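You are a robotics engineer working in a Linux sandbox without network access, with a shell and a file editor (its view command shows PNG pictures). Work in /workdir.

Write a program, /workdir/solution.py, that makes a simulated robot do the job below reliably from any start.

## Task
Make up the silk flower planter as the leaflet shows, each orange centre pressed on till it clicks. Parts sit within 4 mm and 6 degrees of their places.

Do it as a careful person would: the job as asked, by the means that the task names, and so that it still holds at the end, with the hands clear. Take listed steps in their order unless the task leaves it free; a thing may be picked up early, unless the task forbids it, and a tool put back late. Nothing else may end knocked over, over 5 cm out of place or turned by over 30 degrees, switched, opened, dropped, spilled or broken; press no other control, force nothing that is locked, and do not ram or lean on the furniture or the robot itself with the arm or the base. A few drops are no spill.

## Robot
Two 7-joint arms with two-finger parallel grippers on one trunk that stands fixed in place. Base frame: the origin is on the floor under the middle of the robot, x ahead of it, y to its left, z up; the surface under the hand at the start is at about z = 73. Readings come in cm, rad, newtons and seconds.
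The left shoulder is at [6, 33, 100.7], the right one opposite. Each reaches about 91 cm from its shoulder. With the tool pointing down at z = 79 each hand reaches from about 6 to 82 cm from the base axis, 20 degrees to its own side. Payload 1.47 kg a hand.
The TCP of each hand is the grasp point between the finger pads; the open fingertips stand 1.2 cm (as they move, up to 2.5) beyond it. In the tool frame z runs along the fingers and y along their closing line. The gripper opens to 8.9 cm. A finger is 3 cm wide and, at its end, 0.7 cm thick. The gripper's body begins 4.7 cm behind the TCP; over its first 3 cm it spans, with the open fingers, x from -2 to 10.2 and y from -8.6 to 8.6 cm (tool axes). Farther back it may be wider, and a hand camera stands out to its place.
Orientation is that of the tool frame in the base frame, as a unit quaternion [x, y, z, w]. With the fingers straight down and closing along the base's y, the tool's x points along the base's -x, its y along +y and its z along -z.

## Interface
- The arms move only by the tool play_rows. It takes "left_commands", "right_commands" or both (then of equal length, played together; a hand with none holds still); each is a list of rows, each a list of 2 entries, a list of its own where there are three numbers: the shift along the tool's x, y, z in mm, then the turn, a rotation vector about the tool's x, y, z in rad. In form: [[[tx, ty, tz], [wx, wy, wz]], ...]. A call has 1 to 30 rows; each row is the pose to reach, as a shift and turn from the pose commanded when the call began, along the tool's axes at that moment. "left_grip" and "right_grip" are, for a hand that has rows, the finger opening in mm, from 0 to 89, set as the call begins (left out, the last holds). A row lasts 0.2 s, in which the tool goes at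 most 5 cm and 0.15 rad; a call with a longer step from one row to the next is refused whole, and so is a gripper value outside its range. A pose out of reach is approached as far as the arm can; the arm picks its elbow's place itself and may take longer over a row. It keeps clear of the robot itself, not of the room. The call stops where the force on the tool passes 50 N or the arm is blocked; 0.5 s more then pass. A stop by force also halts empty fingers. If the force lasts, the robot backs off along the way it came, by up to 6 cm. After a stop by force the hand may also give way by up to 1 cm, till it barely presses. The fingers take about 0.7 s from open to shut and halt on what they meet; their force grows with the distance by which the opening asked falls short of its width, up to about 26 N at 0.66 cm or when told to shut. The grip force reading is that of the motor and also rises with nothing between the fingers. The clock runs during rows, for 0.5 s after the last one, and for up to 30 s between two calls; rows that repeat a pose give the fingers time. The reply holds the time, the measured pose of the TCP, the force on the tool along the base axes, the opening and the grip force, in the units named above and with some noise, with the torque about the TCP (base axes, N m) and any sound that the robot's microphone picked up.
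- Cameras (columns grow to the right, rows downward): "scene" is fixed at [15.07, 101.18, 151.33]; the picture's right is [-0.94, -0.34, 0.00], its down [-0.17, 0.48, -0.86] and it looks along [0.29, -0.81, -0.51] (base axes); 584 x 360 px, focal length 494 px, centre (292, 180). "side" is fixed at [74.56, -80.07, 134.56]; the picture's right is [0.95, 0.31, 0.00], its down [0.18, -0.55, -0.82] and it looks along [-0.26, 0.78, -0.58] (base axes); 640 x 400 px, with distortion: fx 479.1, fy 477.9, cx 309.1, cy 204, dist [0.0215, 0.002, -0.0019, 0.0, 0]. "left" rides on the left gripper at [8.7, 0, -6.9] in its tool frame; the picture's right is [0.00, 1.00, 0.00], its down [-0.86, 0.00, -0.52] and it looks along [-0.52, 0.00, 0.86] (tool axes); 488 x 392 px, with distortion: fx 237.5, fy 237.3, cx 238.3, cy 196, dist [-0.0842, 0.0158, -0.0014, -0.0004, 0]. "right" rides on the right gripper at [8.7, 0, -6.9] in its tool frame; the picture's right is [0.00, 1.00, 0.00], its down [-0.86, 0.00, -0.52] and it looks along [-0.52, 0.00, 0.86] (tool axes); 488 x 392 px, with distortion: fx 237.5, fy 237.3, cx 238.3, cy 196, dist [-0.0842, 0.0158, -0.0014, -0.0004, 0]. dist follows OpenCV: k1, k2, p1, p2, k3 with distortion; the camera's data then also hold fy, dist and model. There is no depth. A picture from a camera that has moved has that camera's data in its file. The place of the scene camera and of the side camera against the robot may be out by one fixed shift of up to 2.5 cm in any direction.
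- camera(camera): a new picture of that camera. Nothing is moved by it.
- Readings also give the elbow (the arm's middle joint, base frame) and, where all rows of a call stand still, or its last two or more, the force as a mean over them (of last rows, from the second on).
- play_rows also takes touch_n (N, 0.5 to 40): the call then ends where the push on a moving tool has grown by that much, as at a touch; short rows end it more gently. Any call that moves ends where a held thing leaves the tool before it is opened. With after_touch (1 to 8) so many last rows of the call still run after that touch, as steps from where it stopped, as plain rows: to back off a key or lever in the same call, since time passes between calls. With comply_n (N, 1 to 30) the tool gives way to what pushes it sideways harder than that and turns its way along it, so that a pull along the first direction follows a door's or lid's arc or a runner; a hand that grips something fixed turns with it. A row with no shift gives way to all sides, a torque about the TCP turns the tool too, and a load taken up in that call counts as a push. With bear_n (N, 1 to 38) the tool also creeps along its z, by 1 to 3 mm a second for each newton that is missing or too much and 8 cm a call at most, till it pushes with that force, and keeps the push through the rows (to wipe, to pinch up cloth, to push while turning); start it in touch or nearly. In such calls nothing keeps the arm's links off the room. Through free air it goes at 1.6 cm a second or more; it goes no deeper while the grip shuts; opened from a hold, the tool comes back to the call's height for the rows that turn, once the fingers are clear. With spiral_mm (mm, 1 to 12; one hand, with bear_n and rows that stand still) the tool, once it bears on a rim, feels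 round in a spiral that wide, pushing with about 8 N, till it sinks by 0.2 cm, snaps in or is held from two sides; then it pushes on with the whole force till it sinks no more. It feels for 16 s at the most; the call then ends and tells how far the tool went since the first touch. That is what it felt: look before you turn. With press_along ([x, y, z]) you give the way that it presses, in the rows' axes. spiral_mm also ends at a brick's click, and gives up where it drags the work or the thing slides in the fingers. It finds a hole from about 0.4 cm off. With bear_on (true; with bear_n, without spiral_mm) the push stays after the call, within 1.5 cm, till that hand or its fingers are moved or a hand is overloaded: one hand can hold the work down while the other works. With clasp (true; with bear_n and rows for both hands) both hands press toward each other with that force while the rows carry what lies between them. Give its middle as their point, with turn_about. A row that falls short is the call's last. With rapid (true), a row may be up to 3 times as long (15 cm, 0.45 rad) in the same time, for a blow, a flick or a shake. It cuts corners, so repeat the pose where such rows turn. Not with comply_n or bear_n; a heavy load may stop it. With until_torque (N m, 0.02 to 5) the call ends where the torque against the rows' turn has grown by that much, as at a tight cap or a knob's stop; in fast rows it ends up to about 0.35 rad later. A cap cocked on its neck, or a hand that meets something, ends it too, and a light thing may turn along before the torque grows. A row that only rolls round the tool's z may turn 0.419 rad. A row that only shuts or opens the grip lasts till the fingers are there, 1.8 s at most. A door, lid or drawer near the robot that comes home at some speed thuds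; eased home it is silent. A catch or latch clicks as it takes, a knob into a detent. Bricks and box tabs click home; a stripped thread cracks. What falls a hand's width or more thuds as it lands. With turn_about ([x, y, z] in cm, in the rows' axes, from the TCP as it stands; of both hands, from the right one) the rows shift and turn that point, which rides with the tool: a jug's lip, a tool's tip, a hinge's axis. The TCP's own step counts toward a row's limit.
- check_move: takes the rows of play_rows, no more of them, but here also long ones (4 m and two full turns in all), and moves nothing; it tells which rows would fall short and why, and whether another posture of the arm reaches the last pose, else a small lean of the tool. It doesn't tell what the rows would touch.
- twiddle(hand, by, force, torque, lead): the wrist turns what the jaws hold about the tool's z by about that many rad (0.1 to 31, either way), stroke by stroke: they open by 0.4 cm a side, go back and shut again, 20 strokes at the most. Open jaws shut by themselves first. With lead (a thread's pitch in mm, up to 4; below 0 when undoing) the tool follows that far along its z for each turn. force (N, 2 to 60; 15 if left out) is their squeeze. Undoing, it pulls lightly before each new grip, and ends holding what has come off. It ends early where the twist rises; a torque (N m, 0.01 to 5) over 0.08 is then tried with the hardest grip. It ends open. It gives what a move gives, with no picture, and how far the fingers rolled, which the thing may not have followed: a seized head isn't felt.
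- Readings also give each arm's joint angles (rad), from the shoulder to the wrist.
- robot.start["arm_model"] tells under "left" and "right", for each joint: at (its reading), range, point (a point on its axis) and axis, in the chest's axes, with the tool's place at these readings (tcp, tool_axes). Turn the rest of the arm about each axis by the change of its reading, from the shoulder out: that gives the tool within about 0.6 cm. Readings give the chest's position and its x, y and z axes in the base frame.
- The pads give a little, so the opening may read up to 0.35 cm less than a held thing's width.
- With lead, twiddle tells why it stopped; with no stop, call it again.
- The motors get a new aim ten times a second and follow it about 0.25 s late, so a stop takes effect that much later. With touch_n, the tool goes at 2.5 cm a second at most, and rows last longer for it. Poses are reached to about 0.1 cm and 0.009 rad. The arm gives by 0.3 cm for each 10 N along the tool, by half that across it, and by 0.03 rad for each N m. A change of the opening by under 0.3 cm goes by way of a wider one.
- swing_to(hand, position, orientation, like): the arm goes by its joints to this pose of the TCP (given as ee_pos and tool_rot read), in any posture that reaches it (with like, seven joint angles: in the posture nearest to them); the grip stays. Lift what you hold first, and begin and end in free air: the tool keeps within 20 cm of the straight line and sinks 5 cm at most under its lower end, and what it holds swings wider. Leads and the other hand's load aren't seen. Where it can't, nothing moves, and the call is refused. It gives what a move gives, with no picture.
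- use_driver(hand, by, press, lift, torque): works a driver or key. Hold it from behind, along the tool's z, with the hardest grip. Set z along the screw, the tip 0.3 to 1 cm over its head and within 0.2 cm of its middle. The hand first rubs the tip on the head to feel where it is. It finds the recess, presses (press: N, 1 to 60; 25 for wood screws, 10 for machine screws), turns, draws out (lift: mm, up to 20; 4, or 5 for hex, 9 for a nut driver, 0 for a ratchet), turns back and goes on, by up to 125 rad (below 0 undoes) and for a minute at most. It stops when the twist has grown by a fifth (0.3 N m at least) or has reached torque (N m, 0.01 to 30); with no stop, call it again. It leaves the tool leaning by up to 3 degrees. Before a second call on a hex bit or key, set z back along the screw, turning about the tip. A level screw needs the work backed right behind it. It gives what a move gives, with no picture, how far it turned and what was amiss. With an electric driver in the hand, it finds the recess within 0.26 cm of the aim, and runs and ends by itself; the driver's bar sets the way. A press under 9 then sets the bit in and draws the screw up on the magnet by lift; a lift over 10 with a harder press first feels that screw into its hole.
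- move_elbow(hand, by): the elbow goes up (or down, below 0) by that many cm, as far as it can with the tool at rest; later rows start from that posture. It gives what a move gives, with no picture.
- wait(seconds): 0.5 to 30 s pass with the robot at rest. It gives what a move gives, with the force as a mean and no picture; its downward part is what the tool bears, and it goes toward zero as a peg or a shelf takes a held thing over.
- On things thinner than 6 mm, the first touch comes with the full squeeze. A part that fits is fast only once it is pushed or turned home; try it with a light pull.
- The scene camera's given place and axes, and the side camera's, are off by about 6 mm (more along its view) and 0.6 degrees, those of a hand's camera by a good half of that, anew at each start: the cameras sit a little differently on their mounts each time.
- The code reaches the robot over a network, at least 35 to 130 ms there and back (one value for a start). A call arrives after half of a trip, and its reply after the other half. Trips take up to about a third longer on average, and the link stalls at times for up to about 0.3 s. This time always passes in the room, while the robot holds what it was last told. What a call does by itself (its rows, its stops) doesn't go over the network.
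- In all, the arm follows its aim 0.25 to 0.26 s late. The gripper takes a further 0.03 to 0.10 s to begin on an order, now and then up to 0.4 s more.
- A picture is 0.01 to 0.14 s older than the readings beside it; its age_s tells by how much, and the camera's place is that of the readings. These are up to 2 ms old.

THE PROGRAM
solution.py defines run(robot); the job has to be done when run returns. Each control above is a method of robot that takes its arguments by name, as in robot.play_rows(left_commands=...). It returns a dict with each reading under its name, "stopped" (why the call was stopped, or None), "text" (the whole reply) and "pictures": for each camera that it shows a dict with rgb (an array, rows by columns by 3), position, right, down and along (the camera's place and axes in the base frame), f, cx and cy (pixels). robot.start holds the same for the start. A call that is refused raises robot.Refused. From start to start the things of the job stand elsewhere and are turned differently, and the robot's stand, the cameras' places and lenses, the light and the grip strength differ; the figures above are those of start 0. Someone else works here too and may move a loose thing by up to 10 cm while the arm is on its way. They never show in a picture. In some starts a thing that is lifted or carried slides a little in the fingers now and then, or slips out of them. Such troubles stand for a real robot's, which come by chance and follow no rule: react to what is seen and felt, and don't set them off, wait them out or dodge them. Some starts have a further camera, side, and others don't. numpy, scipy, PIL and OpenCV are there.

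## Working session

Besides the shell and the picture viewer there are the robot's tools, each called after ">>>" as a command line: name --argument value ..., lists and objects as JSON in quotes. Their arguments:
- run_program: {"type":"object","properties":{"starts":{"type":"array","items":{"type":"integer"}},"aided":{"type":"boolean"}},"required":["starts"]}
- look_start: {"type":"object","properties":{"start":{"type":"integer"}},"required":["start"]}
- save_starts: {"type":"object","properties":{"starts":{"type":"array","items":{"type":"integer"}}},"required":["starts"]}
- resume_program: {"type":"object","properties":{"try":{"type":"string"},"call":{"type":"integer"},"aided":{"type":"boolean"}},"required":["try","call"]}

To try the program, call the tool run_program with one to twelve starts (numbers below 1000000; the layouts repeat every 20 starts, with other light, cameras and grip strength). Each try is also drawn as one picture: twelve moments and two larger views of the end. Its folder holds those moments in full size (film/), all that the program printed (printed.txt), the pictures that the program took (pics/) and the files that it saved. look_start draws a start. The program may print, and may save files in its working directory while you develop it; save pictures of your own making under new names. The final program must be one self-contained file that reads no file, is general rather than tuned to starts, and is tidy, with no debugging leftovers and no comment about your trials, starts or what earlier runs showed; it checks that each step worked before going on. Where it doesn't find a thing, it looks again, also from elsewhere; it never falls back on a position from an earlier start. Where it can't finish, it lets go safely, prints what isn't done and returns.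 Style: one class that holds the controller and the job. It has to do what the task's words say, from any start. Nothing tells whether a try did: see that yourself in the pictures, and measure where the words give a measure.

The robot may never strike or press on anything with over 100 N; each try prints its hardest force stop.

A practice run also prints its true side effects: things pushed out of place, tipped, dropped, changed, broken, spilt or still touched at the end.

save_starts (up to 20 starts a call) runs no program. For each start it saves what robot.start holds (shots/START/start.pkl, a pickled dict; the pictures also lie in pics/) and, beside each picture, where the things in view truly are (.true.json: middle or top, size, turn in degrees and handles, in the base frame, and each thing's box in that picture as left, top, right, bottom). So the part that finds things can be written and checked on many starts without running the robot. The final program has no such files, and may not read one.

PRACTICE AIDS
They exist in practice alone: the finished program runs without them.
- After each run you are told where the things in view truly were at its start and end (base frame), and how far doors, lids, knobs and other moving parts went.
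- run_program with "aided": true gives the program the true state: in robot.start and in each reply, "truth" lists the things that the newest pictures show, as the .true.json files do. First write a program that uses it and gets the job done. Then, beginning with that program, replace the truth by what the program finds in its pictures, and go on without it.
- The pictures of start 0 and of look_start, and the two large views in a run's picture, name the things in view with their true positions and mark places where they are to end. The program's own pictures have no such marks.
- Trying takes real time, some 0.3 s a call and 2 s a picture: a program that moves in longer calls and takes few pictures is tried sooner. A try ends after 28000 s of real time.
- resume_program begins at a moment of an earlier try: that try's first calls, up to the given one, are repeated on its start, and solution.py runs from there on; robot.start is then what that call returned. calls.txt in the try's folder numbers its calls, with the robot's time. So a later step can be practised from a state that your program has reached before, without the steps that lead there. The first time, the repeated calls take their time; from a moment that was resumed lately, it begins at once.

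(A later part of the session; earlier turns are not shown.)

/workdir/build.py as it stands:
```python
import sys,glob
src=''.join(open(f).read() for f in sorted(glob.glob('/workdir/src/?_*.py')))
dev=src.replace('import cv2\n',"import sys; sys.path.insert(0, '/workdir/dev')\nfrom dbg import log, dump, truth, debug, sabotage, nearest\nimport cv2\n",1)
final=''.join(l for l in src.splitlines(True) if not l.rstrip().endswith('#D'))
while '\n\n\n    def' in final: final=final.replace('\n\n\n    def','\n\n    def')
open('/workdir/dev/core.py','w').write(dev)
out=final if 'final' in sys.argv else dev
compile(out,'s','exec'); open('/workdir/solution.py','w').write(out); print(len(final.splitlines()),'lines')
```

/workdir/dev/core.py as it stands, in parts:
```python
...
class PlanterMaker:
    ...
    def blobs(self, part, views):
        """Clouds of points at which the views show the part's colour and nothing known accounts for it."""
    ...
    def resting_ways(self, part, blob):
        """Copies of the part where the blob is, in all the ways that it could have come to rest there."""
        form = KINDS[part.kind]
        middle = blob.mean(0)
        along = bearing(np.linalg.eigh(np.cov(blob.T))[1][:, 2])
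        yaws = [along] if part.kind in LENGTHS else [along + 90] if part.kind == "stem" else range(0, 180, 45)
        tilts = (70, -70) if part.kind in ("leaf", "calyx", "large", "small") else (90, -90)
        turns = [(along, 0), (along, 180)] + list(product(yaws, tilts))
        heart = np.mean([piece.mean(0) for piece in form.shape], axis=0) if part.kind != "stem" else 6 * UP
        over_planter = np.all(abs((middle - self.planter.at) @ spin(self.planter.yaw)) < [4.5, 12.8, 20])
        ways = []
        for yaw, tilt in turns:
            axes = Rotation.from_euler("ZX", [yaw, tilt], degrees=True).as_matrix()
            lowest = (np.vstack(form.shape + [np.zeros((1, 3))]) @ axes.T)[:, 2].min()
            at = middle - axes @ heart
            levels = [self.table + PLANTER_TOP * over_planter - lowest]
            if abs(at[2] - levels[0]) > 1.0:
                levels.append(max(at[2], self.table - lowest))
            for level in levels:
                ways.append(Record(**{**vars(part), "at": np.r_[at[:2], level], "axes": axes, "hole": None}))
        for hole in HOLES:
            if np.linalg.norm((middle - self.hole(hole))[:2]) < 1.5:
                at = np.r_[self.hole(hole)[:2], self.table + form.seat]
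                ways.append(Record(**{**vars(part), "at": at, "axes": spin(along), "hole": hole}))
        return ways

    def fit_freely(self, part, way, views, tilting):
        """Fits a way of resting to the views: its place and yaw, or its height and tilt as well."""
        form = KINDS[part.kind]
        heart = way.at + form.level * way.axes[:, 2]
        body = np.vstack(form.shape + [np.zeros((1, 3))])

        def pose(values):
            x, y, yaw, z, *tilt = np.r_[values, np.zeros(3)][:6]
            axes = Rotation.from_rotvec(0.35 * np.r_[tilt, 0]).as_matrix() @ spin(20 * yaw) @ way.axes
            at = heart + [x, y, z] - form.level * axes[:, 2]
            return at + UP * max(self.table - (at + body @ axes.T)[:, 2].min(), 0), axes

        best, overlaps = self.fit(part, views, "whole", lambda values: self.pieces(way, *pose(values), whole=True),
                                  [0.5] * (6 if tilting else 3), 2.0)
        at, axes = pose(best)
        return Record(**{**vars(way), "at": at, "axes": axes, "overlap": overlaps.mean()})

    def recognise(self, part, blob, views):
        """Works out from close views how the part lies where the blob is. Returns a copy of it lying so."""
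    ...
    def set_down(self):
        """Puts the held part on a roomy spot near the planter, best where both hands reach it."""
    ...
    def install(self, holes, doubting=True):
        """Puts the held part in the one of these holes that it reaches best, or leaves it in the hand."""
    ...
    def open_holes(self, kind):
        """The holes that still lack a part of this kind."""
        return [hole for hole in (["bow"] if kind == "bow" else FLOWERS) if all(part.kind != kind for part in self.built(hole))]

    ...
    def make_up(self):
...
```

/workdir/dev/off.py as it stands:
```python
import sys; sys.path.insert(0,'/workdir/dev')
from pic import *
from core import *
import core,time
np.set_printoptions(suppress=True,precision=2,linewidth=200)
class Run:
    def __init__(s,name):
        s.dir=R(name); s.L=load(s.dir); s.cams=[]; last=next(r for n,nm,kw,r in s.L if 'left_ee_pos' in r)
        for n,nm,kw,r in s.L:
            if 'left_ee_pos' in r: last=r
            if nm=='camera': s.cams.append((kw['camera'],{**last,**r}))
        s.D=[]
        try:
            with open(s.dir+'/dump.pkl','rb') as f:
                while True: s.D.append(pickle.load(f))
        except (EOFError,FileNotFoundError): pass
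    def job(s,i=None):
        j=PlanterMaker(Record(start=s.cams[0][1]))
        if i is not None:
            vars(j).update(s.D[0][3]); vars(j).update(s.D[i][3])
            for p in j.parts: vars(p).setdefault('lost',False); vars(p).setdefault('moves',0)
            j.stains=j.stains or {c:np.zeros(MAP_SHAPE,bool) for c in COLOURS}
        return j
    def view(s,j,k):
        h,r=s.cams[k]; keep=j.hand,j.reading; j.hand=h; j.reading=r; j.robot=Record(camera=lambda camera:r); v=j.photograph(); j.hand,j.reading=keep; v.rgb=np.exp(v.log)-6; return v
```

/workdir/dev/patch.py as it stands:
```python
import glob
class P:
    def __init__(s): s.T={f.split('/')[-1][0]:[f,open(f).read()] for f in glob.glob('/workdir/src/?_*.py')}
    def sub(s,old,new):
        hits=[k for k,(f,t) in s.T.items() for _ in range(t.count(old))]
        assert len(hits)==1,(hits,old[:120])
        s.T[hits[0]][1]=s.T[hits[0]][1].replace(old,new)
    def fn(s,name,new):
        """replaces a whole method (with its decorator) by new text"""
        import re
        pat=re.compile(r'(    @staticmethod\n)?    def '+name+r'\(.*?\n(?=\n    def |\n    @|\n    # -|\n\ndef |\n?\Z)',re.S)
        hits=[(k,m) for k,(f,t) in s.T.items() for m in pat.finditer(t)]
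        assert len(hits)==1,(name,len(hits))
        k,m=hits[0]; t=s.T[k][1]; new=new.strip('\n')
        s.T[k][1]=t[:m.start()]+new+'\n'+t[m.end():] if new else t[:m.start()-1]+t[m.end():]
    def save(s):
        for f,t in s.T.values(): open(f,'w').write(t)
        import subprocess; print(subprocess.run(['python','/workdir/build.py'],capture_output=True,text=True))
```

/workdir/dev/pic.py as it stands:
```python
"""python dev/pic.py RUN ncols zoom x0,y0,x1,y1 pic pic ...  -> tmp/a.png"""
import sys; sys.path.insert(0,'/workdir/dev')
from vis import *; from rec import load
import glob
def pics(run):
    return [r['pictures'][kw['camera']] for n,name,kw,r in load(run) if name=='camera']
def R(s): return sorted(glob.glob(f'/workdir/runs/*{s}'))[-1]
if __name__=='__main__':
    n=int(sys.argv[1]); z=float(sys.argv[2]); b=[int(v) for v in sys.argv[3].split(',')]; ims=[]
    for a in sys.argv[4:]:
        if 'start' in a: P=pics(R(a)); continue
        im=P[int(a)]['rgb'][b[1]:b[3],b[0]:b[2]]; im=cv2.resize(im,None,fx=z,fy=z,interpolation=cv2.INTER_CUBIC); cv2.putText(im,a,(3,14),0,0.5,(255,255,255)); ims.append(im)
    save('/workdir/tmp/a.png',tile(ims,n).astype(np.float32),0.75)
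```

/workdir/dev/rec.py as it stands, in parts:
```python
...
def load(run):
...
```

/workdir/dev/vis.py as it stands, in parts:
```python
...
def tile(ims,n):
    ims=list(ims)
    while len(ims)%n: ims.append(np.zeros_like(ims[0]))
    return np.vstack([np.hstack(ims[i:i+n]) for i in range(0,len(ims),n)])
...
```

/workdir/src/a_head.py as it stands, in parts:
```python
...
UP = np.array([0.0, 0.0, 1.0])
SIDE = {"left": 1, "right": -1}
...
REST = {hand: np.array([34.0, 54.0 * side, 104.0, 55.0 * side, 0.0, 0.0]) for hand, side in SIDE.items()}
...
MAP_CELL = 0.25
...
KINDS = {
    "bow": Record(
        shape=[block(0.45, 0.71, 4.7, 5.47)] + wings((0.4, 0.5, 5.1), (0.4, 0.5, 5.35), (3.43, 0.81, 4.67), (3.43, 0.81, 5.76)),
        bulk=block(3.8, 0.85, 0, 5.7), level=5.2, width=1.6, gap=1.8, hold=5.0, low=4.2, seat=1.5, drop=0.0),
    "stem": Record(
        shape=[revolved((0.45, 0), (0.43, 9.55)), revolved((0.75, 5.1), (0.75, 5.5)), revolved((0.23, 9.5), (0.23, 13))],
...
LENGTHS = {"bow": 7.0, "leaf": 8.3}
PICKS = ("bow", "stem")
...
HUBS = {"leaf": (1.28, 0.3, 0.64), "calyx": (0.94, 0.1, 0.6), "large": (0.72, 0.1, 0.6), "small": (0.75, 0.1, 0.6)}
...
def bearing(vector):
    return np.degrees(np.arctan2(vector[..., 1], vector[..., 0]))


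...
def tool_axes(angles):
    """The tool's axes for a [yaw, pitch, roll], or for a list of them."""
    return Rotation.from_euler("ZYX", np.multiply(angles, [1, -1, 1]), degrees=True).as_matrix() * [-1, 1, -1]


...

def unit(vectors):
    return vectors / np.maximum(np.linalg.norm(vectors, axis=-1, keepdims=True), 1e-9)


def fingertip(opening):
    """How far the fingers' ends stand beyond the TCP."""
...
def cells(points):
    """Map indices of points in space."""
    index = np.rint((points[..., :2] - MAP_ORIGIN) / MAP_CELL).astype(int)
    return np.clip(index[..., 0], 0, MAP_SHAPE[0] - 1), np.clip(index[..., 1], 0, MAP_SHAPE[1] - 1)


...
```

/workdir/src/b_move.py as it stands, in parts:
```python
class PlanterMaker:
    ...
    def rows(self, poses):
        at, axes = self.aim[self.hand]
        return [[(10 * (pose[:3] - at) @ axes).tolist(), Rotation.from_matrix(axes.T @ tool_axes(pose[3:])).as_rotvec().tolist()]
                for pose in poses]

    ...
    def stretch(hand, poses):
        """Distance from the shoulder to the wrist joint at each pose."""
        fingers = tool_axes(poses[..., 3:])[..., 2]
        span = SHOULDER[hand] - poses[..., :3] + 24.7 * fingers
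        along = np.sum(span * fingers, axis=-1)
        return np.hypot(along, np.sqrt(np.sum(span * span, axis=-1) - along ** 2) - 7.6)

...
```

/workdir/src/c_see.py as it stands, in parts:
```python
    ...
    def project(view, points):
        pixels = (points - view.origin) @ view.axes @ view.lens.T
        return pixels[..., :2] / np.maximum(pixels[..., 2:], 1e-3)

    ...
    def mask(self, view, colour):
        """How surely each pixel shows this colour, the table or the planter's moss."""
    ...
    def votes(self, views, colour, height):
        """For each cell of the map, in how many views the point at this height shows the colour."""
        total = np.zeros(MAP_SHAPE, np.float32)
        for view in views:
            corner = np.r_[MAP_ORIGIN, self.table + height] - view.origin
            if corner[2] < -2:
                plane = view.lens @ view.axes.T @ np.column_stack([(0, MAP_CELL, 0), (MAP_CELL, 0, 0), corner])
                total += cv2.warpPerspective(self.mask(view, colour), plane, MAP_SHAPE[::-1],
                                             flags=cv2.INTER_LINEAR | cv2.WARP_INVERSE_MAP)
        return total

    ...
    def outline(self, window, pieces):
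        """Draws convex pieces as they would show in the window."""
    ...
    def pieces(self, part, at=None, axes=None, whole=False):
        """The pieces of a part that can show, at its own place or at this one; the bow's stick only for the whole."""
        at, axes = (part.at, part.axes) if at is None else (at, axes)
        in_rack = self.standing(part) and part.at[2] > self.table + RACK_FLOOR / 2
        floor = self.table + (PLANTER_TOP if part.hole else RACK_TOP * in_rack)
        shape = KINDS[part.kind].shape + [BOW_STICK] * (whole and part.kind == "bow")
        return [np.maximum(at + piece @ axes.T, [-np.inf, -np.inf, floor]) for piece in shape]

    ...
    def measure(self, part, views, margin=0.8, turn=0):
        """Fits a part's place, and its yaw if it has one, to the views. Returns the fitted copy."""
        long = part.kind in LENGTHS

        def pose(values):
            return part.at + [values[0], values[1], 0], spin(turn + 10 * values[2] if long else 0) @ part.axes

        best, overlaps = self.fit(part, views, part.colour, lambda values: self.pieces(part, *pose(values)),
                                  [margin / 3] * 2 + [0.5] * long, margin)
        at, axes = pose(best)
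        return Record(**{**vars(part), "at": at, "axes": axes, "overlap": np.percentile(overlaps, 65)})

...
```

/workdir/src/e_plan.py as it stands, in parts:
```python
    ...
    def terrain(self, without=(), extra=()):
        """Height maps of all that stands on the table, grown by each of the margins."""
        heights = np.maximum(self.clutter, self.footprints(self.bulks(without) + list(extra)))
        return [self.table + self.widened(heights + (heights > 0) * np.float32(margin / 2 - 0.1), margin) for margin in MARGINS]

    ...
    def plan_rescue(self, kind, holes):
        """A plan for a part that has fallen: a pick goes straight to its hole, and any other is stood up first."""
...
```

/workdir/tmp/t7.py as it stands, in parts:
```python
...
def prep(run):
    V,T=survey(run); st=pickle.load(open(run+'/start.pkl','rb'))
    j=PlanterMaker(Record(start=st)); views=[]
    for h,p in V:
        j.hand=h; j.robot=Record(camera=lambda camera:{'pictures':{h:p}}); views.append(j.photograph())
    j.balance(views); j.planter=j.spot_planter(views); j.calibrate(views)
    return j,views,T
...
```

View /workdir/tmp/a.png

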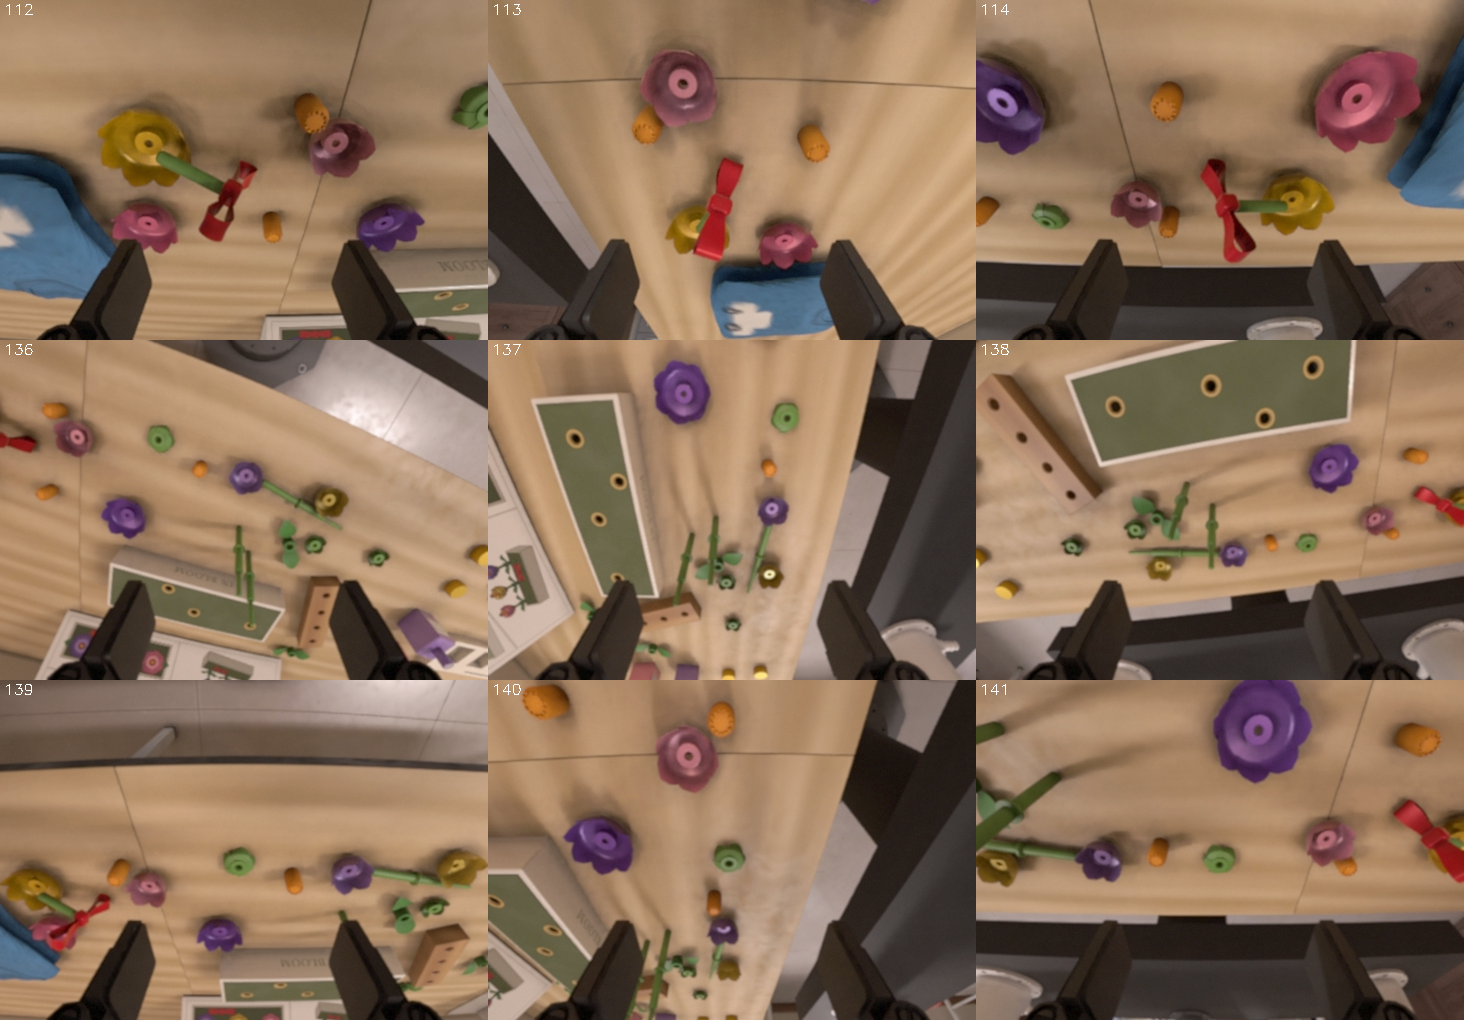

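```bash
cd /workdir; export OMP_NUM_THREADS=1 OPENBLAS_NUM_THREADS=1
cat > tmp/p2.py <<'E'
import sys; sys.path.insert(0,'/workdir/dev')
from patch import P
p=P()
p.sub('''tilts = (70, -70) if part.kind in ("leaf", "calyx", "large", "small") else (90, -90)''','''tilts = (70, -70) if part.kind in HUBS else (90, -90, 55, -55) if part.kind in PICKS else (90, -90)''')
p.save()
E
python tmp/p2.py
cat > tmp/t24.py <<'E'
import sys; sys.path.insert(0,'/workdir/dev')
from off import *
def overlay(j,f,views,name='a'):
    ims=[]
    for v in views:
        im=np.ascontiguousarray(cv2.resize(v.rgb,None,fx=2,fy=2))
        o=j.outline(Record(view=v,low=0,zoom=2,seen=im[...,0]),j.pieces(f,whole=True))
        im[(cv2.dilate(o,np.ones((3,3)))-o)>0]=(0,255,255)
        c=np.clip((j.project(v,f.at+f.axes[:,2]*KINDS[f.kind].level*0.7)*2).astype(int),200,[776,584]); ims.append(im[c[1]-200:c[1]+200,c[0]-200:c[0]+200])
    return ims
if __name__=='__main__':
  r=Run('015_start66'); IM=[]
  for i,d in enumerate(r.D):
    if d[0]!='drop': continue
    kw=d[4]; j=r.job(i); part=kw['part']; n0,n1,n2=kw['pics']
    if n1 not in(112,139): continue
    j.parts=[p for p in j.parts if p is not part]+[part]; part.lost=True; part.moves=0; part.hole=None
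    far=[r.view(j,k) for k in range(n0,n1)]; close=[r.view(j,k) for k in range(n1,n2)]
    if n1==139: close=far
    B=j.blobs(part,far); t=kw['t']
    f=j.recognise(part,B[0],close); print('   ',B[0].mean(0),f.at,'axis',f.axes[:,2],'x',f.axes[:,0],f.hole,round(f.overlap,2))
    IM+=overlay(j,f,close)
  save('/workdir/tmp/a.png',tile(IM,3).astype(np.float32),0.75)
E
python tmp/t24.py
```

```text
CompletedProcess(args=['python', '/workdir/build.py'], returncode=0, stdout='1481 lines\n', stderr='')
  WAYS [(180, 8.5, None, 0.4), (55, 0.0, None, 0.36), (180, 5.8, None, 0.34), (90, 3.4, None, 0.33), (180, 8.5, None, 0.4), (169, 7.2, None, 0.5)]
    [ 38.81 -21.77  76.65] [ 38.55 -22.12  80.18] axis [-0.   -0.19 -0.98] x [-0.33 -0.93  0.18] None 0.5
  WAYS [(90, 0.8, None, 0.63), (90, 0.8, None, 0.57), (55, 0.4, None, 0.29), (55, 0.4, None, 0.29), (180, 13.0, None, 0.16), (90, 0.8, None, 0.63)]
    [35.26  9.1  73.86] [36.56 16.16 73.74] axis [-0.18 -0.98 -0.  ] x [ 0.98 -0.18 -0.11] None 0.63
```

View /workdir/tmp/a.png

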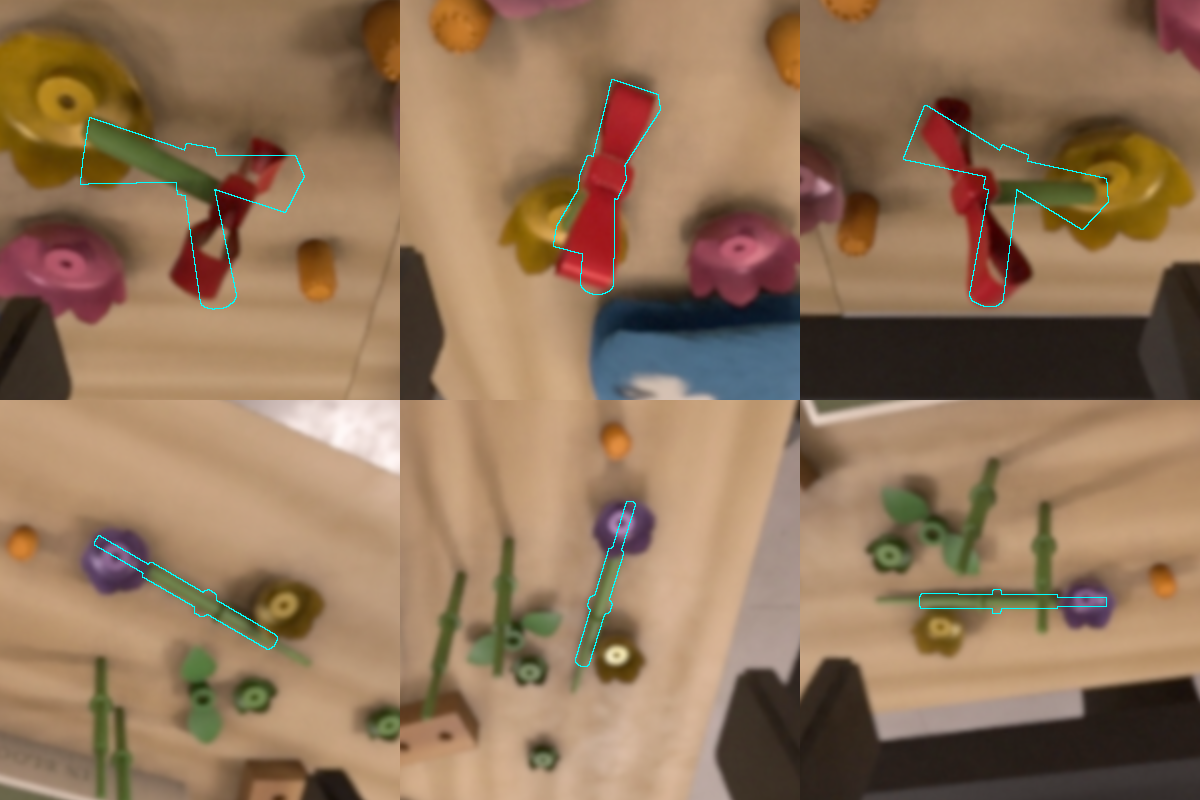

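```bash
cd /workdir; export OMP_NUM_THREADS=1 OPENBLAS_NUM_THREADS=1
cat > tmp/p3.py <<'E'
import sys; sys.path.insert(0,'/workdir/dev')
from patch import P
p=P()
p.fn('fit','''
    def fit(self, part, views, posed, steps, margin):
        """Varies the arguments of posed, which gives a part's pieces, till they cover the part's colours.

        Returns the arguments and the overlap (0 to 1) in each view that has the part in sight.
        """
        start = np.zeros(len(steps))
        pieces, own = posed(start), len(KINDS[part.kind].shape)
        layers = [(part.colour, slice(own))] + [("green", slice(own, None))] * (len(pieces) > own)
        windows = [(self.window(part, view, colour, np.vstack(pieces[layer]), margin), layer)
                   for view in views for colour, layer in layers]
        windows = [(window, layer) for window, layer in windows if window]
        if not windows:
            return start, np.zeros(1)

        def misfit(values):
            moved = posed(values)
            cover = sum(np.vdot(self.outline(window, moved[layer]).astype(np.float32), window.gain) / window.area
                        for window, layer in windows)
            return 0.3 * values @ values / max(margin, 1) ** 2 - cover

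        best = start
        for size in (1.0, -0.3):
            best = minimize(misfit, best, method="Nelder-Mead", options={
                "initial_simplex": best + np.vstack([start, size * np.diag(steps)]),
                "xatol": 0.01, "fatol": 0.01, "maxfev": 30 * len(steps)}).x
        overlaps = []
        for window, layer in windows:
            drawn = self.outline(window, posed(best)[layer])
            around = window.seen * cv2.dilate(drawn, np.ones((23, 23), np.uint8))
            inside = drawn * window.free
            overlaps.append(np.minimum(around, inside).sum() / (np.maximum(around, inside).sum() + 0.1 * drawn.sum() + 1))
        return best, np.array(overlaps)
''')
p.sub('self.fit(part, views, part.colour, lambda','self.fit(part, views, lambda')
p.sub('self.fit(part, views, "whole", lambda','self.fit(part, views, lambda')
p.sub('''        for view in views:
            view.masks["whole"] = np.maximum(self.mask(view, part.colour), self.mask(view, "green") * (part.kind == "bow"))
''','')
p.sub('''        along = bearing(np.linalg.eigh(np.cov(blob.T))[1][:, 2])
        yaws = [along] if part.kind in LENGTHS else [along + 90] if part.kind == "stem" else range(0, 180, 45)
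        tilts = (70, -70) if part.kind in HUBS else (90, -90, 55, -55) if part.kind in PICKS else (90, -90)
        turns = [(along, 0), (along, 180)] + list(product(yaws, tilts))
        heart = np.mean([piece.mean(0) for piece in form.shape], axis=0) if part.kind != "stem" else 6 * UP
''','''        longest = np.linalg.eigh(np.cov(blob.T))[1][:, 2]
        along, slope = bearing(longest), np.degrees(np.arcsin(longest[2]))
        tilts = (70, -70) if part.kind in HUBS else (90, -90)
        turns = [(along, 0, 0), (along, 0, 180)]
        if part.kind == "stem":
            turns += [(along + 90, 0, tilt - lean) for tilt in tilts for lean in (0, slope)]
        elif part.kind in LENGTHS:
            turns += [(along, 0, tilt) for tilt in tilts] + [(along, -slope, tilt) for tilt in range(0, 360, 45) if abs(slope) > 10]
        else:
            turns += product(range(0, 180, 45), [0], tilts)
        heart = UP * (5.2 if part.kind == "stem" else 0.85 * form.level if part.kind in HUBS else form.level)
''')
p.sub('''        for yaw, tilt in turns:
            axes = Rotation.from_euler("ZX", [yaw, tilt], degrees=True).as_matrix()
''','''        for axes in Rotation.from_euler("ZYX", turns, degrees=True).as_matrix():
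''')
p.sub('''def unit(vectors):
    return vectors / np.maximum(np.linalg.norm(vectors, axis=-1, keepdims=True), 1e-9)


''','')
p.save()
E
python tmp/p3.py; python tmp/t24.py
```

```text
CompletedProcess(args=['python', '/workdir/build.py'], returncode=0, stdout='1484 lines\n', stderr='')
  WAYS [(69, 1.6, None, 0.54), (76, 2.3, None, 0.46), (111, 5.2, None, 0.35), (90, 3.5, None, 0.34), (180, 5.8, None, 0.22), (71, 1.8, None, 0.62)]
    [ 38.81 -21.77  76.65] [ 37.1  -26.35  74.78] axis [0.33 0.89 0.32] x [-0.22 -0.26  0.94] None 0.62
  WAYS [(90, 0.8, None, 0.63), (90, 0.8, None, 0.58), (96, 1.5, None, 0.55), (84, 0.4, None, 0.55), (180, 13.0, None, 0.17), (90, 0.7, None, 0.63)]
    [35.26  9.1  73.86] [36.56 16.19 73.71] axis [-0.18 -0.98  0.  ] x [ 0.98 -0.18 -0.13] None 0.63
```

View /workdir/tmp/a.png

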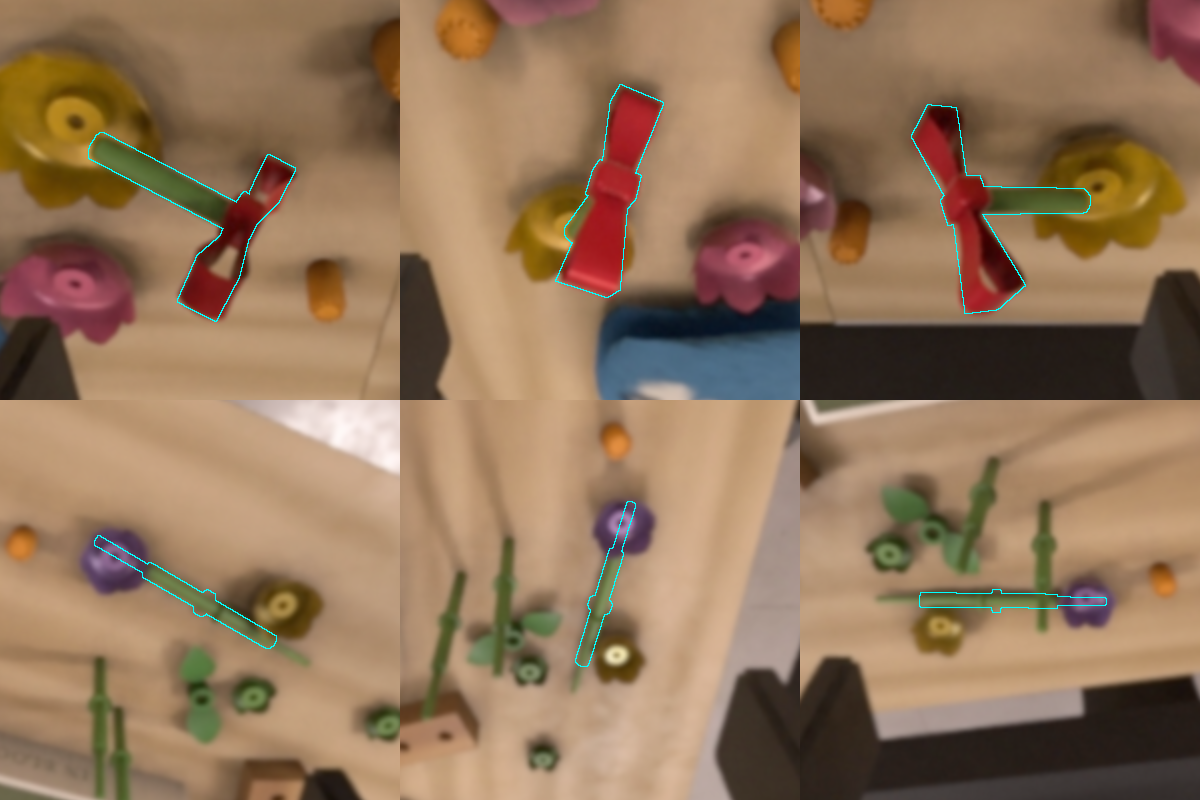

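```bash
cd /workdir; export OMP_NUM_THREADS=1 OPENBLAS_NUM_THREADS=1
cat > tmp/p4.py <<'E'
import sys; sys.path.insert(0,'/workdir/dev')
from patch import P
p=P()
p.sub("known *= 1 - (1 - seen) * self.outline(window, nearer)","known *= 1 - 0.6 * (1 - seen) * self.outline(window, nearer)")
p.sub("What other parts hide there, or show in that colour, counts as unknown.","What other parts show there in that colour counts as unknown, and what they may hide counts less.")
p.save()
E
python tmp/p4.py; python tmp/t24.py
cat > dev/dry.py <<'E'
"""planner only: the job on a stored survey, with a robot that does as told"""
import sys; sys.path.insert(0,'/workdir/dev')
from off import *
class Dry(PlanterMaker):
    def tool(s,h): return s.pose[h][:3].copy(),tool_axes(s.pose[h][3:])
    def opening(s): return s.w[s.hand]
    def play(s,poses,opening=None,touch=None):
        s.pose[s.hand]=poses[-1]; s.maxs=max(s.maxs,s.stretch(s.hand,poses).max()); s.mins=min(s.mins,s.stretch(s.hand,poses).min())
        if opening is not None: s.w[s.hand]=opening or s.want
        return True
    def feasible(s,poses,then): s.rows(np.vstack([poses[::-(len(poses) // 24 + 1)][::-1], *then])); return True
    def photograph(s): return None
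    def shows(s,*a): return True
    def measure(s,part,views,margin=0,turn=0): return Record(**{**vars(part),'overlap':0.9})
    def round_middle(s,v,g,*a): return g,0.1
    def pick(s,part,grip): s.want=grip.width; return super().pick(part,grip)
    def feel_in(s,pose,target): s.pose[s.hand]=pose; return True
    def survey(s): pass
    def locate(s,part):
        part.lost=False
def dry(state,verbose=False,prep=None):
    j=Dry.__new__(Dry); vars(j).update(state); j.w={h:8.9 for h in SIDE}; j.pose={h:REST[h].copy() for h in SIDE}; j.maxs=0; j.mins=99; j.heard=''
    j.robot=Record(Refused=KeyboardInterrupt); j.shunned={h:[] for h in SIDE}; j.held=None
    for p in j.parts: p.lost=False; p.moves=0
    if prep: prep(j)
    out=[]
    def lg(*a):
        if verbose: print(*a)
        if a[0]=='PLAN': out.append(f'{a[1][:3]}:{a[4][0]}{a[5]}{"T" if a[6] else ""}{"" if a[2] else "*"}')
        if 'NO WAY' in a[0] or 'MISHAP' in a[0]: out.append(' '.join(map(str,a)))
    core.log=lg; core.truth=lambda *a:None; core.dump=lambda *a,**k:None
    t=time.time(); j.make_up(); print('  ',' '.join(out),round(time.time()-t),'s',round(j.mins),round(j.maxs,1))
if __name__=='__main__':
    runs=sorted(glob.glob('/workdir/runs/01[12]*/job.pkl'))
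    for run in (runs[int(sys.argv[1])::2] if len(sys.argv[1])==1 else [r for r in runs if sys.argv[1]+'/' in r]):
        print(run[14:-8],end=' '); dry(pickle.load(open(run,'rb')),len(sys.argv)>2)
E
(python dev/dry.py 0 > tmp/o0.txt 2>&1 &  python dev/dry.py 1 > tmp/o1.txt 2>&1; wait); cat tmp/o0.txt tmp/o1.txt
```

```text
CompletedProcess(args=['python', '/workdir/build.py'], returncode=0, stdout='1484 lines\n', stderr='')
  WAYS [(69, 1.6, None, 0.54), (76, 2.3, None, 0.46), (111, 5.2, None, 0.35), (90, 3.5, None, 0.34), (180, 5.8, None, 0.22), (71, 1.8, None, 0.62)]
    [ 38.81 -21.77  76.65] [ 37.1  -26.35  74.78] axis [0.33 0.89 0.32] x [-0.22 -0.26  0.94] None 0.62
  WAYS [(90, 0.8, None, 0.57), (84, 0.4, None, 0.51), (90, 0.8, None, 0.5), (96, 1.5, None, 0.48), (180, 13.0, None, 0.17), (90, 0.7, None, 0.58)]
    [35.26  9.1  73.86] [36.56 16.24 73.69] axis [-0.18 -0.98  0.01] x [ 0.98 -0.18 -0.11] None 0.58
011_start0 The planter is made up.
   lar:r8* sma:r0* bow:r0 ste:r16 ste:r24 ste:l8 lea:r0 lea:r0 lea:l0 cal:r0 cal:r0 cal:l24 lar:r0 lar:r0 lar:r0 sma:r0 sma:r0 sma:r0 cen:r0 cen:r0 cen:r0 59 s 29 63.4
012_start112 The planter is made up.
   lar:l8* bow:l0 ste:l0 ste:l0 ste:l0 lea:r0 lea:l0 lea:l0 cal:l0 cal:l0 cal:l0 lar:r-8 lar:r-8 lar:r0 sma:r0 sma:r0 sma:r0 cen:r0 cen:r0 cen:r0 61 s 23 63.9
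012_start157 The planter is made up.
   cal:l0* bow:l0 ste:l8 ste:l8 ste:l0 lea:l0 lea:l0 lea:l0 cal:l0 cal:l0 cal:l0 lar:r0 lar:r0 lar:r0 sma:r8 sma:r0 sma:r0 cen:l0 cen:r0 cen:r0 61 s 23 62.8
012_start21 The planter is made up.
   cen:r16* bow:r0 ste:r24 ste:l16 ste:l8 lea:r0 lea:l-8 lea:l0* lea:r0 cal:l8 cal:r0 cal:l24 lar:r-16 lar:r16 lar:r0 sma:r16 sma:r0 sma:r0 cen:l8 cen:r0 cen:r0 65 s 32 63.7
012_start66 The planter is made up.
   lar:r0* cen:l0* bow:l0T ste:l8 ste:l8 ste:l0 lea:l0 lea:l16T* lea:r0 lea:l-31T* lea:l0 cal:l0 cal:l0 cal:l-8 lar:r0 lar:r0 lar:r0 sma:l0 sma:r0 sma:r0 cen:r0 cen:l0 cen:l0 92 s 22 64.1
011_start15 The planter is made up.
   cen:r-31* bow:l-16T ste:l-8 ste:l8 ste:l0 lea:l0 lea:l0 lea:l-16 cal:l0 cal:r0 cal:l16 lar:r-8 lar:r0 lar:r0 sma:r0 sma:r0 sma:r0 cen:r0 cen:r0 cen:r-16 55 s 22 59.9
012_start134 The planter is made up.
   bow:r0 ste:r8 ste:r8 ste:l0 lea:l0 lea:l8 lea:l-16 cal:l0 cal:l0 cal:l0 lar:r-16 lar:r0 lar:r0 sma:r0 sma:r0 sma:r0 cen:r0 cen:r0 cen:r-8 53 s 21 60.7
012_start178 The planter is made up.
   bow:r0 ste:r8 ste:r16 ste:r-16 lea:r0 lea:l0 lea:l-8T* lea:r0 cal:r0 cal:r0 cal:l-31 lar:r0 lar:r0 lar:r0 sma:l0 sma:r0 sma:r0 cen:l0 cen:r0 cen:r0 56 s 23 63.6
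012_start42 The planter is made up.
   sma:r0* bow:l-24 ste:l-8 ste:l8 ste:l0 lea:l0 lea:l0 lea:l-16 cal:l0 cal:r0 cal:l16 lar:r0 lar:r0 lar:r0 sma:r-16 sma:r0 sma:r0 cen:r0 cen:r0 cen:r24 72 s 21 63.6
012_start87 The planter is made up.
   bow:l0 ste:l16 ste:l8 ste:l0 lea:l8 lea:l16 lea:l24T* lea:r0 cal:l0 cal:r0 cal:l16 lar:r-16 lar:r0 lar:r0 sma:r8 sma:l0 sma:r0 cen:l0 cen:r0 cen:r16 66 s 22 63.9
```

```bash
cd /workdir; export OMP_NUM_THREADS=1 OPENBLAS_NUM_THREADS=1
cat > tmp/t25.py <<'E'
import sys; sys.path.insert(0,'/workdir/dev')
from dry import *
rng=np.random.default_rng(int(sys.argv[1]))
runs=sorted(glob.glob('/workdir/runs/01[12]*/job.pkl'))
for trial in range(3):
  for kind,tilt in (('stem',90),('bow',90),('calyx',180),('calyx',60),('leaf',180),('large',180),('small',180),('small',70),('centre',90),('centre',180)):
    run=runs[rng.integers(len(runs))]; state=pickle.load(open(run,'rb'))
    j=Dry.__new__(Dry); vars(j).update(state); j.w={h:8.9 for h in SIDE}; j.pose={h:REST[h].copy() for h in SIDE}; j.maxs=0; j.mins=99; j.heard=''
    j.robot=Record(Refused=KeyboardInterrupt); j.shunned={h:[] for h in SIDE}; j.held=None
    for p in j.parts: p.lost=False; p.moves=0
    part=[p for p in j.parts if p.kind==kind][0]; part.lost=True
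    room=ndimage.distance_transform_edt(j.bare&(j.terrain()[0]<=j.table+0.01))*MAP_CELL
    while True:
        c=np.r_[j.planter.at[0]+rng.uniform(-18,8),j.planter.at[1]+rng.uniform(-28,28),j.table]
        if room[cells(c)]>{'stem':5,'bow':4,'leaf':3.5,'large':3.3}.get(kind,2.3): break
    part.axes=Rotation.from_euler('ZX',[rng.uniform(0,360),tilt],degrees=True).as_matrix()
    body=np.vstack(KINDS[kind].shape+[np.zeros((1,3))])@part.axes.T
    part.at=c-np.r_[(body.max(0)+body.min(0))[:2]/2,body[:,2].min()]; part.lost=False
    out=[]; core.log=lambda *a:out.append(' '.join(map(str,a))); core.truth=lambda *a:None; core.dump=lambda *a,**k:None
    t=time.time()
    try:
        plan=j.plan_rescue(kind,j.open_holes(kind))
        if not plan: out.append('NOPLAN')
        else:
            if plan.part is not part: out.append('ROOM '+plan.part.kind)
            j.pick(plan.part,plan.grip); out.append(f'pitch {j.held.pitch:.0f} turn {plan.grip.turn}')
            if plan.holes: j.install(plan.holes)
            if j.held: j.set_down()
    except RuntimeError as e: out.append(str(e))
    print(kind,tilt,c[:2].round(),'room',room[cells(c)].round(1),'|'.join(o.strip() for o in out if 'ring' not in o and 'inspect' not in o),round(time.time()-t))
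E
(python tmp/t25.py 0 > tmp/o0.txt 2>&1 &  python tmp/t25.py 1 > tmp/o1.txt 2>&1; wait); cat tmp/o0.txt tmp/o1.txt | sed 's/  */ /g' | sort -s -k1,2
```

```text
bow 90 [51. 8.] room 4.2 grasp [ 51.2 8.1 75.5 -48.8 25. 0. ] 2.4|pitch -65 turn 90|set down [ 47.9 8.8 77.5 -90. -65. 0. ] part pitch -65 rise 0.1 5
bow 90 [ 68. -28.] room 4.2 grasp [ 67.2 -28.7 75.3 -31.6 15. 0. ] 8.4|pitch -75 turn 90|set down [ 36.7 7. 75.5 -20. 15. 0. ] part pitch -75 rise 0.1 2
bow 90 [39. 2.] room 4.8 grasp [ 35.9 2.5 75.4 -185.1 -56. 0. ] 6.9|pitch 34 turn 90|set down [ 35.9 5. 78.8 -20. 34. 0. ] part pitch 34 rise 0.1 4
bow 90 [51. 15.] room 4.0 grasp [51.2 13.9 75.3 96.1 15. 0. ] 4.3|pitch -75 turn 90|set down [36.4 5.5 75.5 20. 15. 0. ] part pitch -75 rise 0.1 2
bow 90 [ 59. -26.] room 4.8 grasp [ 58.5 -25.5 75.5 -310.8 -25. 0. ] 8.7|pitch 65 turn 90|set down [ 52.2 10.9 75.6 -40. -25. 0. ] part pitch 65 rise 0.1 3
bow 90 [46. 25.] room 5.8 grasp [ 45.9 26.2 75.3 275.5 15. 0. ] 4.5|pitch -75 turn 90|set down [39.4 -9.5 75.5 20. 15. 0. ] part pitch -75 rise 0.1 4
calyx 180 [ 70. -32.] room 2.8 NOPLAN 0
calyx 180 [64. 2.] room 2.8 NOPLAN 1
calyx 180 [ 52. -23.] room 2.7 NOPLAN 1
calyx 180 [ 58. -22.] room 2.5 NOPLAN 1
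calyx 180 [41. 25.] room 2.5 NOPLAN 0
calyx 180 [ 36. -10.] room 2.8 NOPLAN 1
calyx 60 [ 48. -20.] room 2.8 grasp [ 47.9 -19.5 76. -115.1 0. 0. ] 2.3|pitch -60 turn 0|set down [ 47.4 1.7 75.6 -110. -60. 0. ] part pitch -60 rise 1.0 5
calyx 60 [37. 16.] room 3.3 grasp [ 37.2 16. 75.9 -65.2 0. 0. ] 2.0|pitch -60 turn 0|set down [ 31.6 -5.9 75.6 -80. -60. 0. ] part pitch -60 rise 1.0 7
calyx 60 [40. 15.] room 4.3 grasp [ 40. 14.5 76.2 -99.9 15. 0. ] 3.0|pitch -45 turn 0|set down [ 35.1 10.1 75.8 -70. -45. 0. ] part pitch -45 rise 1.8 6
calyx 60 [ 56. -29.] room 2.9 grasp [ 56. -28.6 75.9 -79.1 0. 0. ] 6.3|pitch -56 turn 0|set down [ 31.8 3.9 75.6 -140. -56.3 0. ] part pitch -56 rise 0.3 5
calyx 60 [ 39. -24.] room 4.0 grasp [ 39.1 -24.5 76.2 -102.3 15. 0. ] 2.0|pitch -45 turn 0|set down [ 28.8 4. 75.8 -80. -45. 0. ] part pitch -45 rise 1.8 6
calyx 60 [37. 16.] room 2.8 grasp [ 37.2 15.4 76.2 78.6 -15. 0. ] 8.3|pitch -71 turn 0|set down [ 32. 1.4 76.3 180. -68.1 0. ] part pitch -71 rise 0.1 4
centre 180 [31. 9.] room 3.4 grasp [ 31.2 9.2 76. -22.8 35. 0. ] 12.9|pitch -145 turn 0|set down [ 36.8 -4.8 75.7 -110. -55. 0. ] part pitch -145 rise 1.7 7
centre 180 [ 38. -10.] room 5.5 grasp [ 38. -10.1 76.1 -18.2 35. 0. ] 12.9|pitch -145 turn 0|set down [ 32.7 -12.8 75.7 -200. -55. 0. ] part pitch -145 rise 1.7 7
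centre 180 [ 59. -15.] room 5.0 grasp [ 59.3 -15.6 76.1 -261.2 35. 0. ] 14.5|pitch -145 turn 0|set down [ 36.5 -0.1 75.7 -120. -55. 0. ] part pitch -145 rise 1.7 8
centre 180 [ 54. -24.] room 2.5 grasp [ 54.6 -24.2 76.1 -40.4 25. 0. ] 15.0|pitch -155 turn 0|set down [ 36.5 -0.1 75.7 -120. -56. 0. ] part pitch -155 rise 1.7 7
centre 180 [61. 6.] room 2.9 NOPLAN 1
centre 180 [44. -2.] room 4.0 grasp [44.3 -1.7 76. 48.9 35. 0. ] 14.1|pitch -145 turn 0|set down [ 41.8 -14.4 75.7 210. -55. 0. ] part pitch -145 rise 1.7 5
centre 90 [48. 19.] room 5.6 grasp [ 47.9 19.2 75.9 -64.3 15. 0. ] 5.2|pitch -75 turn 0|set down [ 37.6 5.9 76.1 -20. 15. 0. ] part pitch -75 rise 0.1 7
centre 90 [50. 7.] room 3.2 grasp [ 48.3 7.6 75.8 -192. -56. 0. ] 4.4|pitch 34 turn 0|set down [ 46. -3.9 76.3 -20. 34. 0. ] part pitch 34 rise 0.1 7
centre 90 [ 71. -38.] room 4.9 grasp [ 70.7 -37.5 76. -203.5 15. 0. ] 5.9|pitch -75 turn 0|set down [ 48.1 -0.1 76.2 -20. 15. 0. ] part pitch -75 rise 0.1 7
centre 90 [ 53. -23.] room 4.7 grasp [ 53.3 -22.8 76. -234.8 15. 0. ] 8.6|pitch -75 turn 0|set down [ 48.1 -0.1 76.2 -20. 15. 0. ] part pitch -75 rise 0.1 7
centre 90 [ 55. -24.] room 2.4 grasp [ 56.1 -25.8 76. -65.4 -45. 0. ] 6.7|pitch 45 turn 0|set down [ 40.9 12.1 76.2 -70. -45. 0. ] part pitch 45 rise 0.1 7
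centre 90 [68. 19.] room 5.2 grasp [ 67.9 18. 75.7 122.8 0. 0. ] 11.4|pitch -90 turn 0|set down [ 49. -18.6 75.8 20. 0. 0. ] part pitch -90 rise 0.1 6
large 180 [59. -6.] room 3.5 grasp [58.6 -6. 75.6 11. 35. 0. ] 16.6|pitch -145 turn 0|set down [ 52.3 -19.2 75.9 -40. -68.1 0. ] part pitch -145 rise 0.3 6
large 180 [ 44. -13.] room 4.2 grasp [ 43.5 -13.3 75.7 -49.3 35. 0. ] 14.0|pitch -145 turn 0|set down [ 32.8 -12.8 75.9 -200. -68.1 0. ] part pitch -145 rise 0.3 6
large 180 [40. 18.] room 5.0 grasp [ 40. 18. 75.7 -59.3 35. 0. ] 14.1|pitch -145 turn 0|set down [ 32.8 -12.8 75.9 -200. -68.1 0. ] part pitch -145 rise 0.3 6
large 180 [ 44. -23.] room 3.4 grasp [ 43.8 -23.1 75.6 -43.4 25. 0. ] 14.0|pitch -155 turn 0|set down [ 40.8 -2.8 75.9 -130. -68.1 0. ] part pitch -155 rise 0.5 5
large 180 [ 48. -17.] room 4.2 grasp [ 47.8 -17.8 75.6 -68.2 25. 0. ] 15.2|pitch -155 turn 0|set down [ 37.5 -20. 75.9 -210. -68.1 0. ] part pitch -155 rise 0.5 5
large 180 [46. 29.] room 3.7 grasp [ 45.7 28.5 75.6 292.5 25. 0. ] 15.7|pitch -155 turn 0|set down [ 33.2 -12.3 75.9 140. -68.1 0. ] part pitch -155 rise 0.5 6
leaf 180 [ 60. -22.] room 4.8 grasp [ 60.4 -22.7 75.7 -63.8 -56. 0. ] 13.5|pitch 124 turn 0|set down [ 32.3 -12.3 77.7 -30. 47.8 0. ] part pitch 124 rise 0.1 6
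leaf 180 [ 47. -27.] room 4.1 grasp [ 46.4 -27.7 75.8 -98.6 15. 0. ] 16.7|pitch -165 turn 0|set down [ 26.6 13.5 76.7 -140. -70. 0. ] part pitch -165 rise 0.1 4
leaf 180 [ 60. -26.] room 4.0 grasp [ 59.2 -25.8 75.9 153.7 -45. 0. ] 16.2|pitch 135 turn 0|set down [45.8 -5.4 77.9 20. 47.8 0. ] part pitch 135 rise 0.1 5
leaf 180 [ 64. -18.] room 4.2 grasp [ 64.4 -18.3 75.9 3.7 15. 0. ] 16.3|pitch -165 turn 0|set down [ 35.6 15. 76.8 -140. -70. 0. ] part pitch -165 rise 0.1 5
leaf 180 [ 53. -29.] room 4.9 grasp [ 53.5 -28.2 75.9 -321.4 -45. 0. ] 19.4|pitch 135 turn 0|set down [ 47.1 -17.7 77.8 -10. 47.8 0. ] part pitch 135 rise 0.1 5
leaf 180 [40. -4.] room 4.2 grasp [ 40.7 -3.9 75.9 -26. 25. 0. ] 15.2|pitch -155 turn 0|set down [ 26.6 13.5 76.7 -140. -70. 0. ] part pitch -155 rise 0.1 4
small 180 [ 47. -17.] room 2.7 grasp [ 47.2 -16.7 75.9 -223.2 35. 0. ] 18.2|pitch -145 turn 0|set down [ 32.5 -7.4 75.9 -180. -68.1 0. ] part pitch -145 rise 1.0 5
small 180 [40. 19.] room 2.9 grasp [ 39.7 18.8 75.8 -48.3 35. 0. ] 16.0|pitch -145 turn 0|set down [ 26.5 11.7 75.8 -170. -68.1 0. ] part pitch -145 rise 1.0 6
small 180 [49. 1.] room 3.5 grasp [ 49.2 1.4 75.8 -45. 35. 0. ] 17.0|pitch -145 turn 0|set down [ 35.6 5.4 75.9 -160. -68.1 0. ] part pitch -145 rise 1.0 5
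small 180 [ 63. -26.] room 6.2 grasp [ 63.5 -25.9 75.9 -32.5 25. 0. ] 16.9|pitch -155 turn 0|set down [ 32.5 -7.4 75.9 -180. -68.1 0. ] part pitch -155 rise 1.3 6
small 180 [ 47. -24.] room 4.0 grasp [ 47.1 -24.6 75.7 -85.4 -45. 0. ] 17.5|pitch 135 turn 0|set down [ 35.6 6.6 76.6 -20. 44.5 0. ] part pitch 135 rise 0.9 8
small 180 [ 51. -12.] room 3.4 grasp [ 50.8 -12. 75.8 -191.1 -45. 0. ] 18.2|pitch 135 turn 0|set down [ 44.8 0.9 76.6 -30. 44.5 0. ] part pitch 135 rise 0.9 7
small 70 [68. 18.] room 4.6 grasp [68.5 18.1 77.4 14. 35. 0. ] 18.7|pitch 104 turn 0|set down [ 40.4 -14.8 78.2 -20. 44.5 0. ] part pitch 104 rise 0.1 7
small 70 [ 59. -34.] room 2.9 grasp [ 59.8 -35. 77.3 -46.2 -45. 0. ] 10.4|pitch 24 turn 0|set down [ 35.4 6.4 76.6 -20. 24.4 0. ] part pitch 24 rise 0.1 8
small 70 [48. 24.] room 2.5 NOPLAN 0
small 70 [ 41. -29.] room 3.2 grasp [ 41. -29.3 76.6 -54.2 15. 0. ] 5.5|pitch -55 turn 0|there is no room to set the small down 3
small 70 [ 76. -33.] room 4.6 grasp [ 75.7 -32.5 76.3 -138.3 0. 0. ] 4.5|pitch -70 turn 0|set down [ 47.2 -5.7 75.9 -120. -68.1 0. ] part pitch -70 rise 0.7 6
small 70 [56. 10.] room 2.6 grasp [ 56. 9.9 77.4 -12. -25. 0. ] 6.6|pitch 45 turn 0|set down [ 38.2 -15.9 76.6 20. 44.5 0. ] part pitch 45 rise 1.4 6
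stem 90 [ 61. -23.] room 5.7 grasp [ 59.8 -24.4 76.1 -139.1 -25. 0. ] 5.0|pitch 65 turn 0|setting pink [ 52.9 13.6 83. -20. 65. 0. ] 0.0 0
stem 90 [51. 18.] room 5.4 grasp [48.6 17.3 76. 18.3 25. 0. ] 2.5|pitch -65 turn 0|setting yellow [ 65.3 -10. 83. -70. -65. 0. ] 0.3 1
stem 90 [ 54. -26.] room 5.7 grasp [ 54.8 -27.9 76. -62.5 -25. 0. ] 3.5|pitch 65 turn 0|setting purple [ 65.6 -13. 83. -20. 65. 0. ] 0.0 0
stem 90 [ 63. -16.] room 5.5 grasp [ 62.9 -18.7 76. -94.2 -45. 0. ] 2.7|pitch 45 turn 0|setting yellow [ 55.5 1.6 84. -20. 45. 0. ] 0.0 0
stem 90 [ 40. -36.] room 5.5 grasp [ 38. -36.9 75.6 -332.6 0. 0. ] 7.3|pitch -90 turn 0|set down [ 26.3 -12.8 75.6 -20. 0. 0. ] part pitch -90 rise 0.2 1
stem 90 [38. -6.] room 5.0 grasp [ 37.2 -4.4 76. -82. 25. 0. ] 3.7|pitch -65 turn 0|setting purple [ 51.2 -16.9 82.9 -60. -65. 0. ] 0.3 1
```

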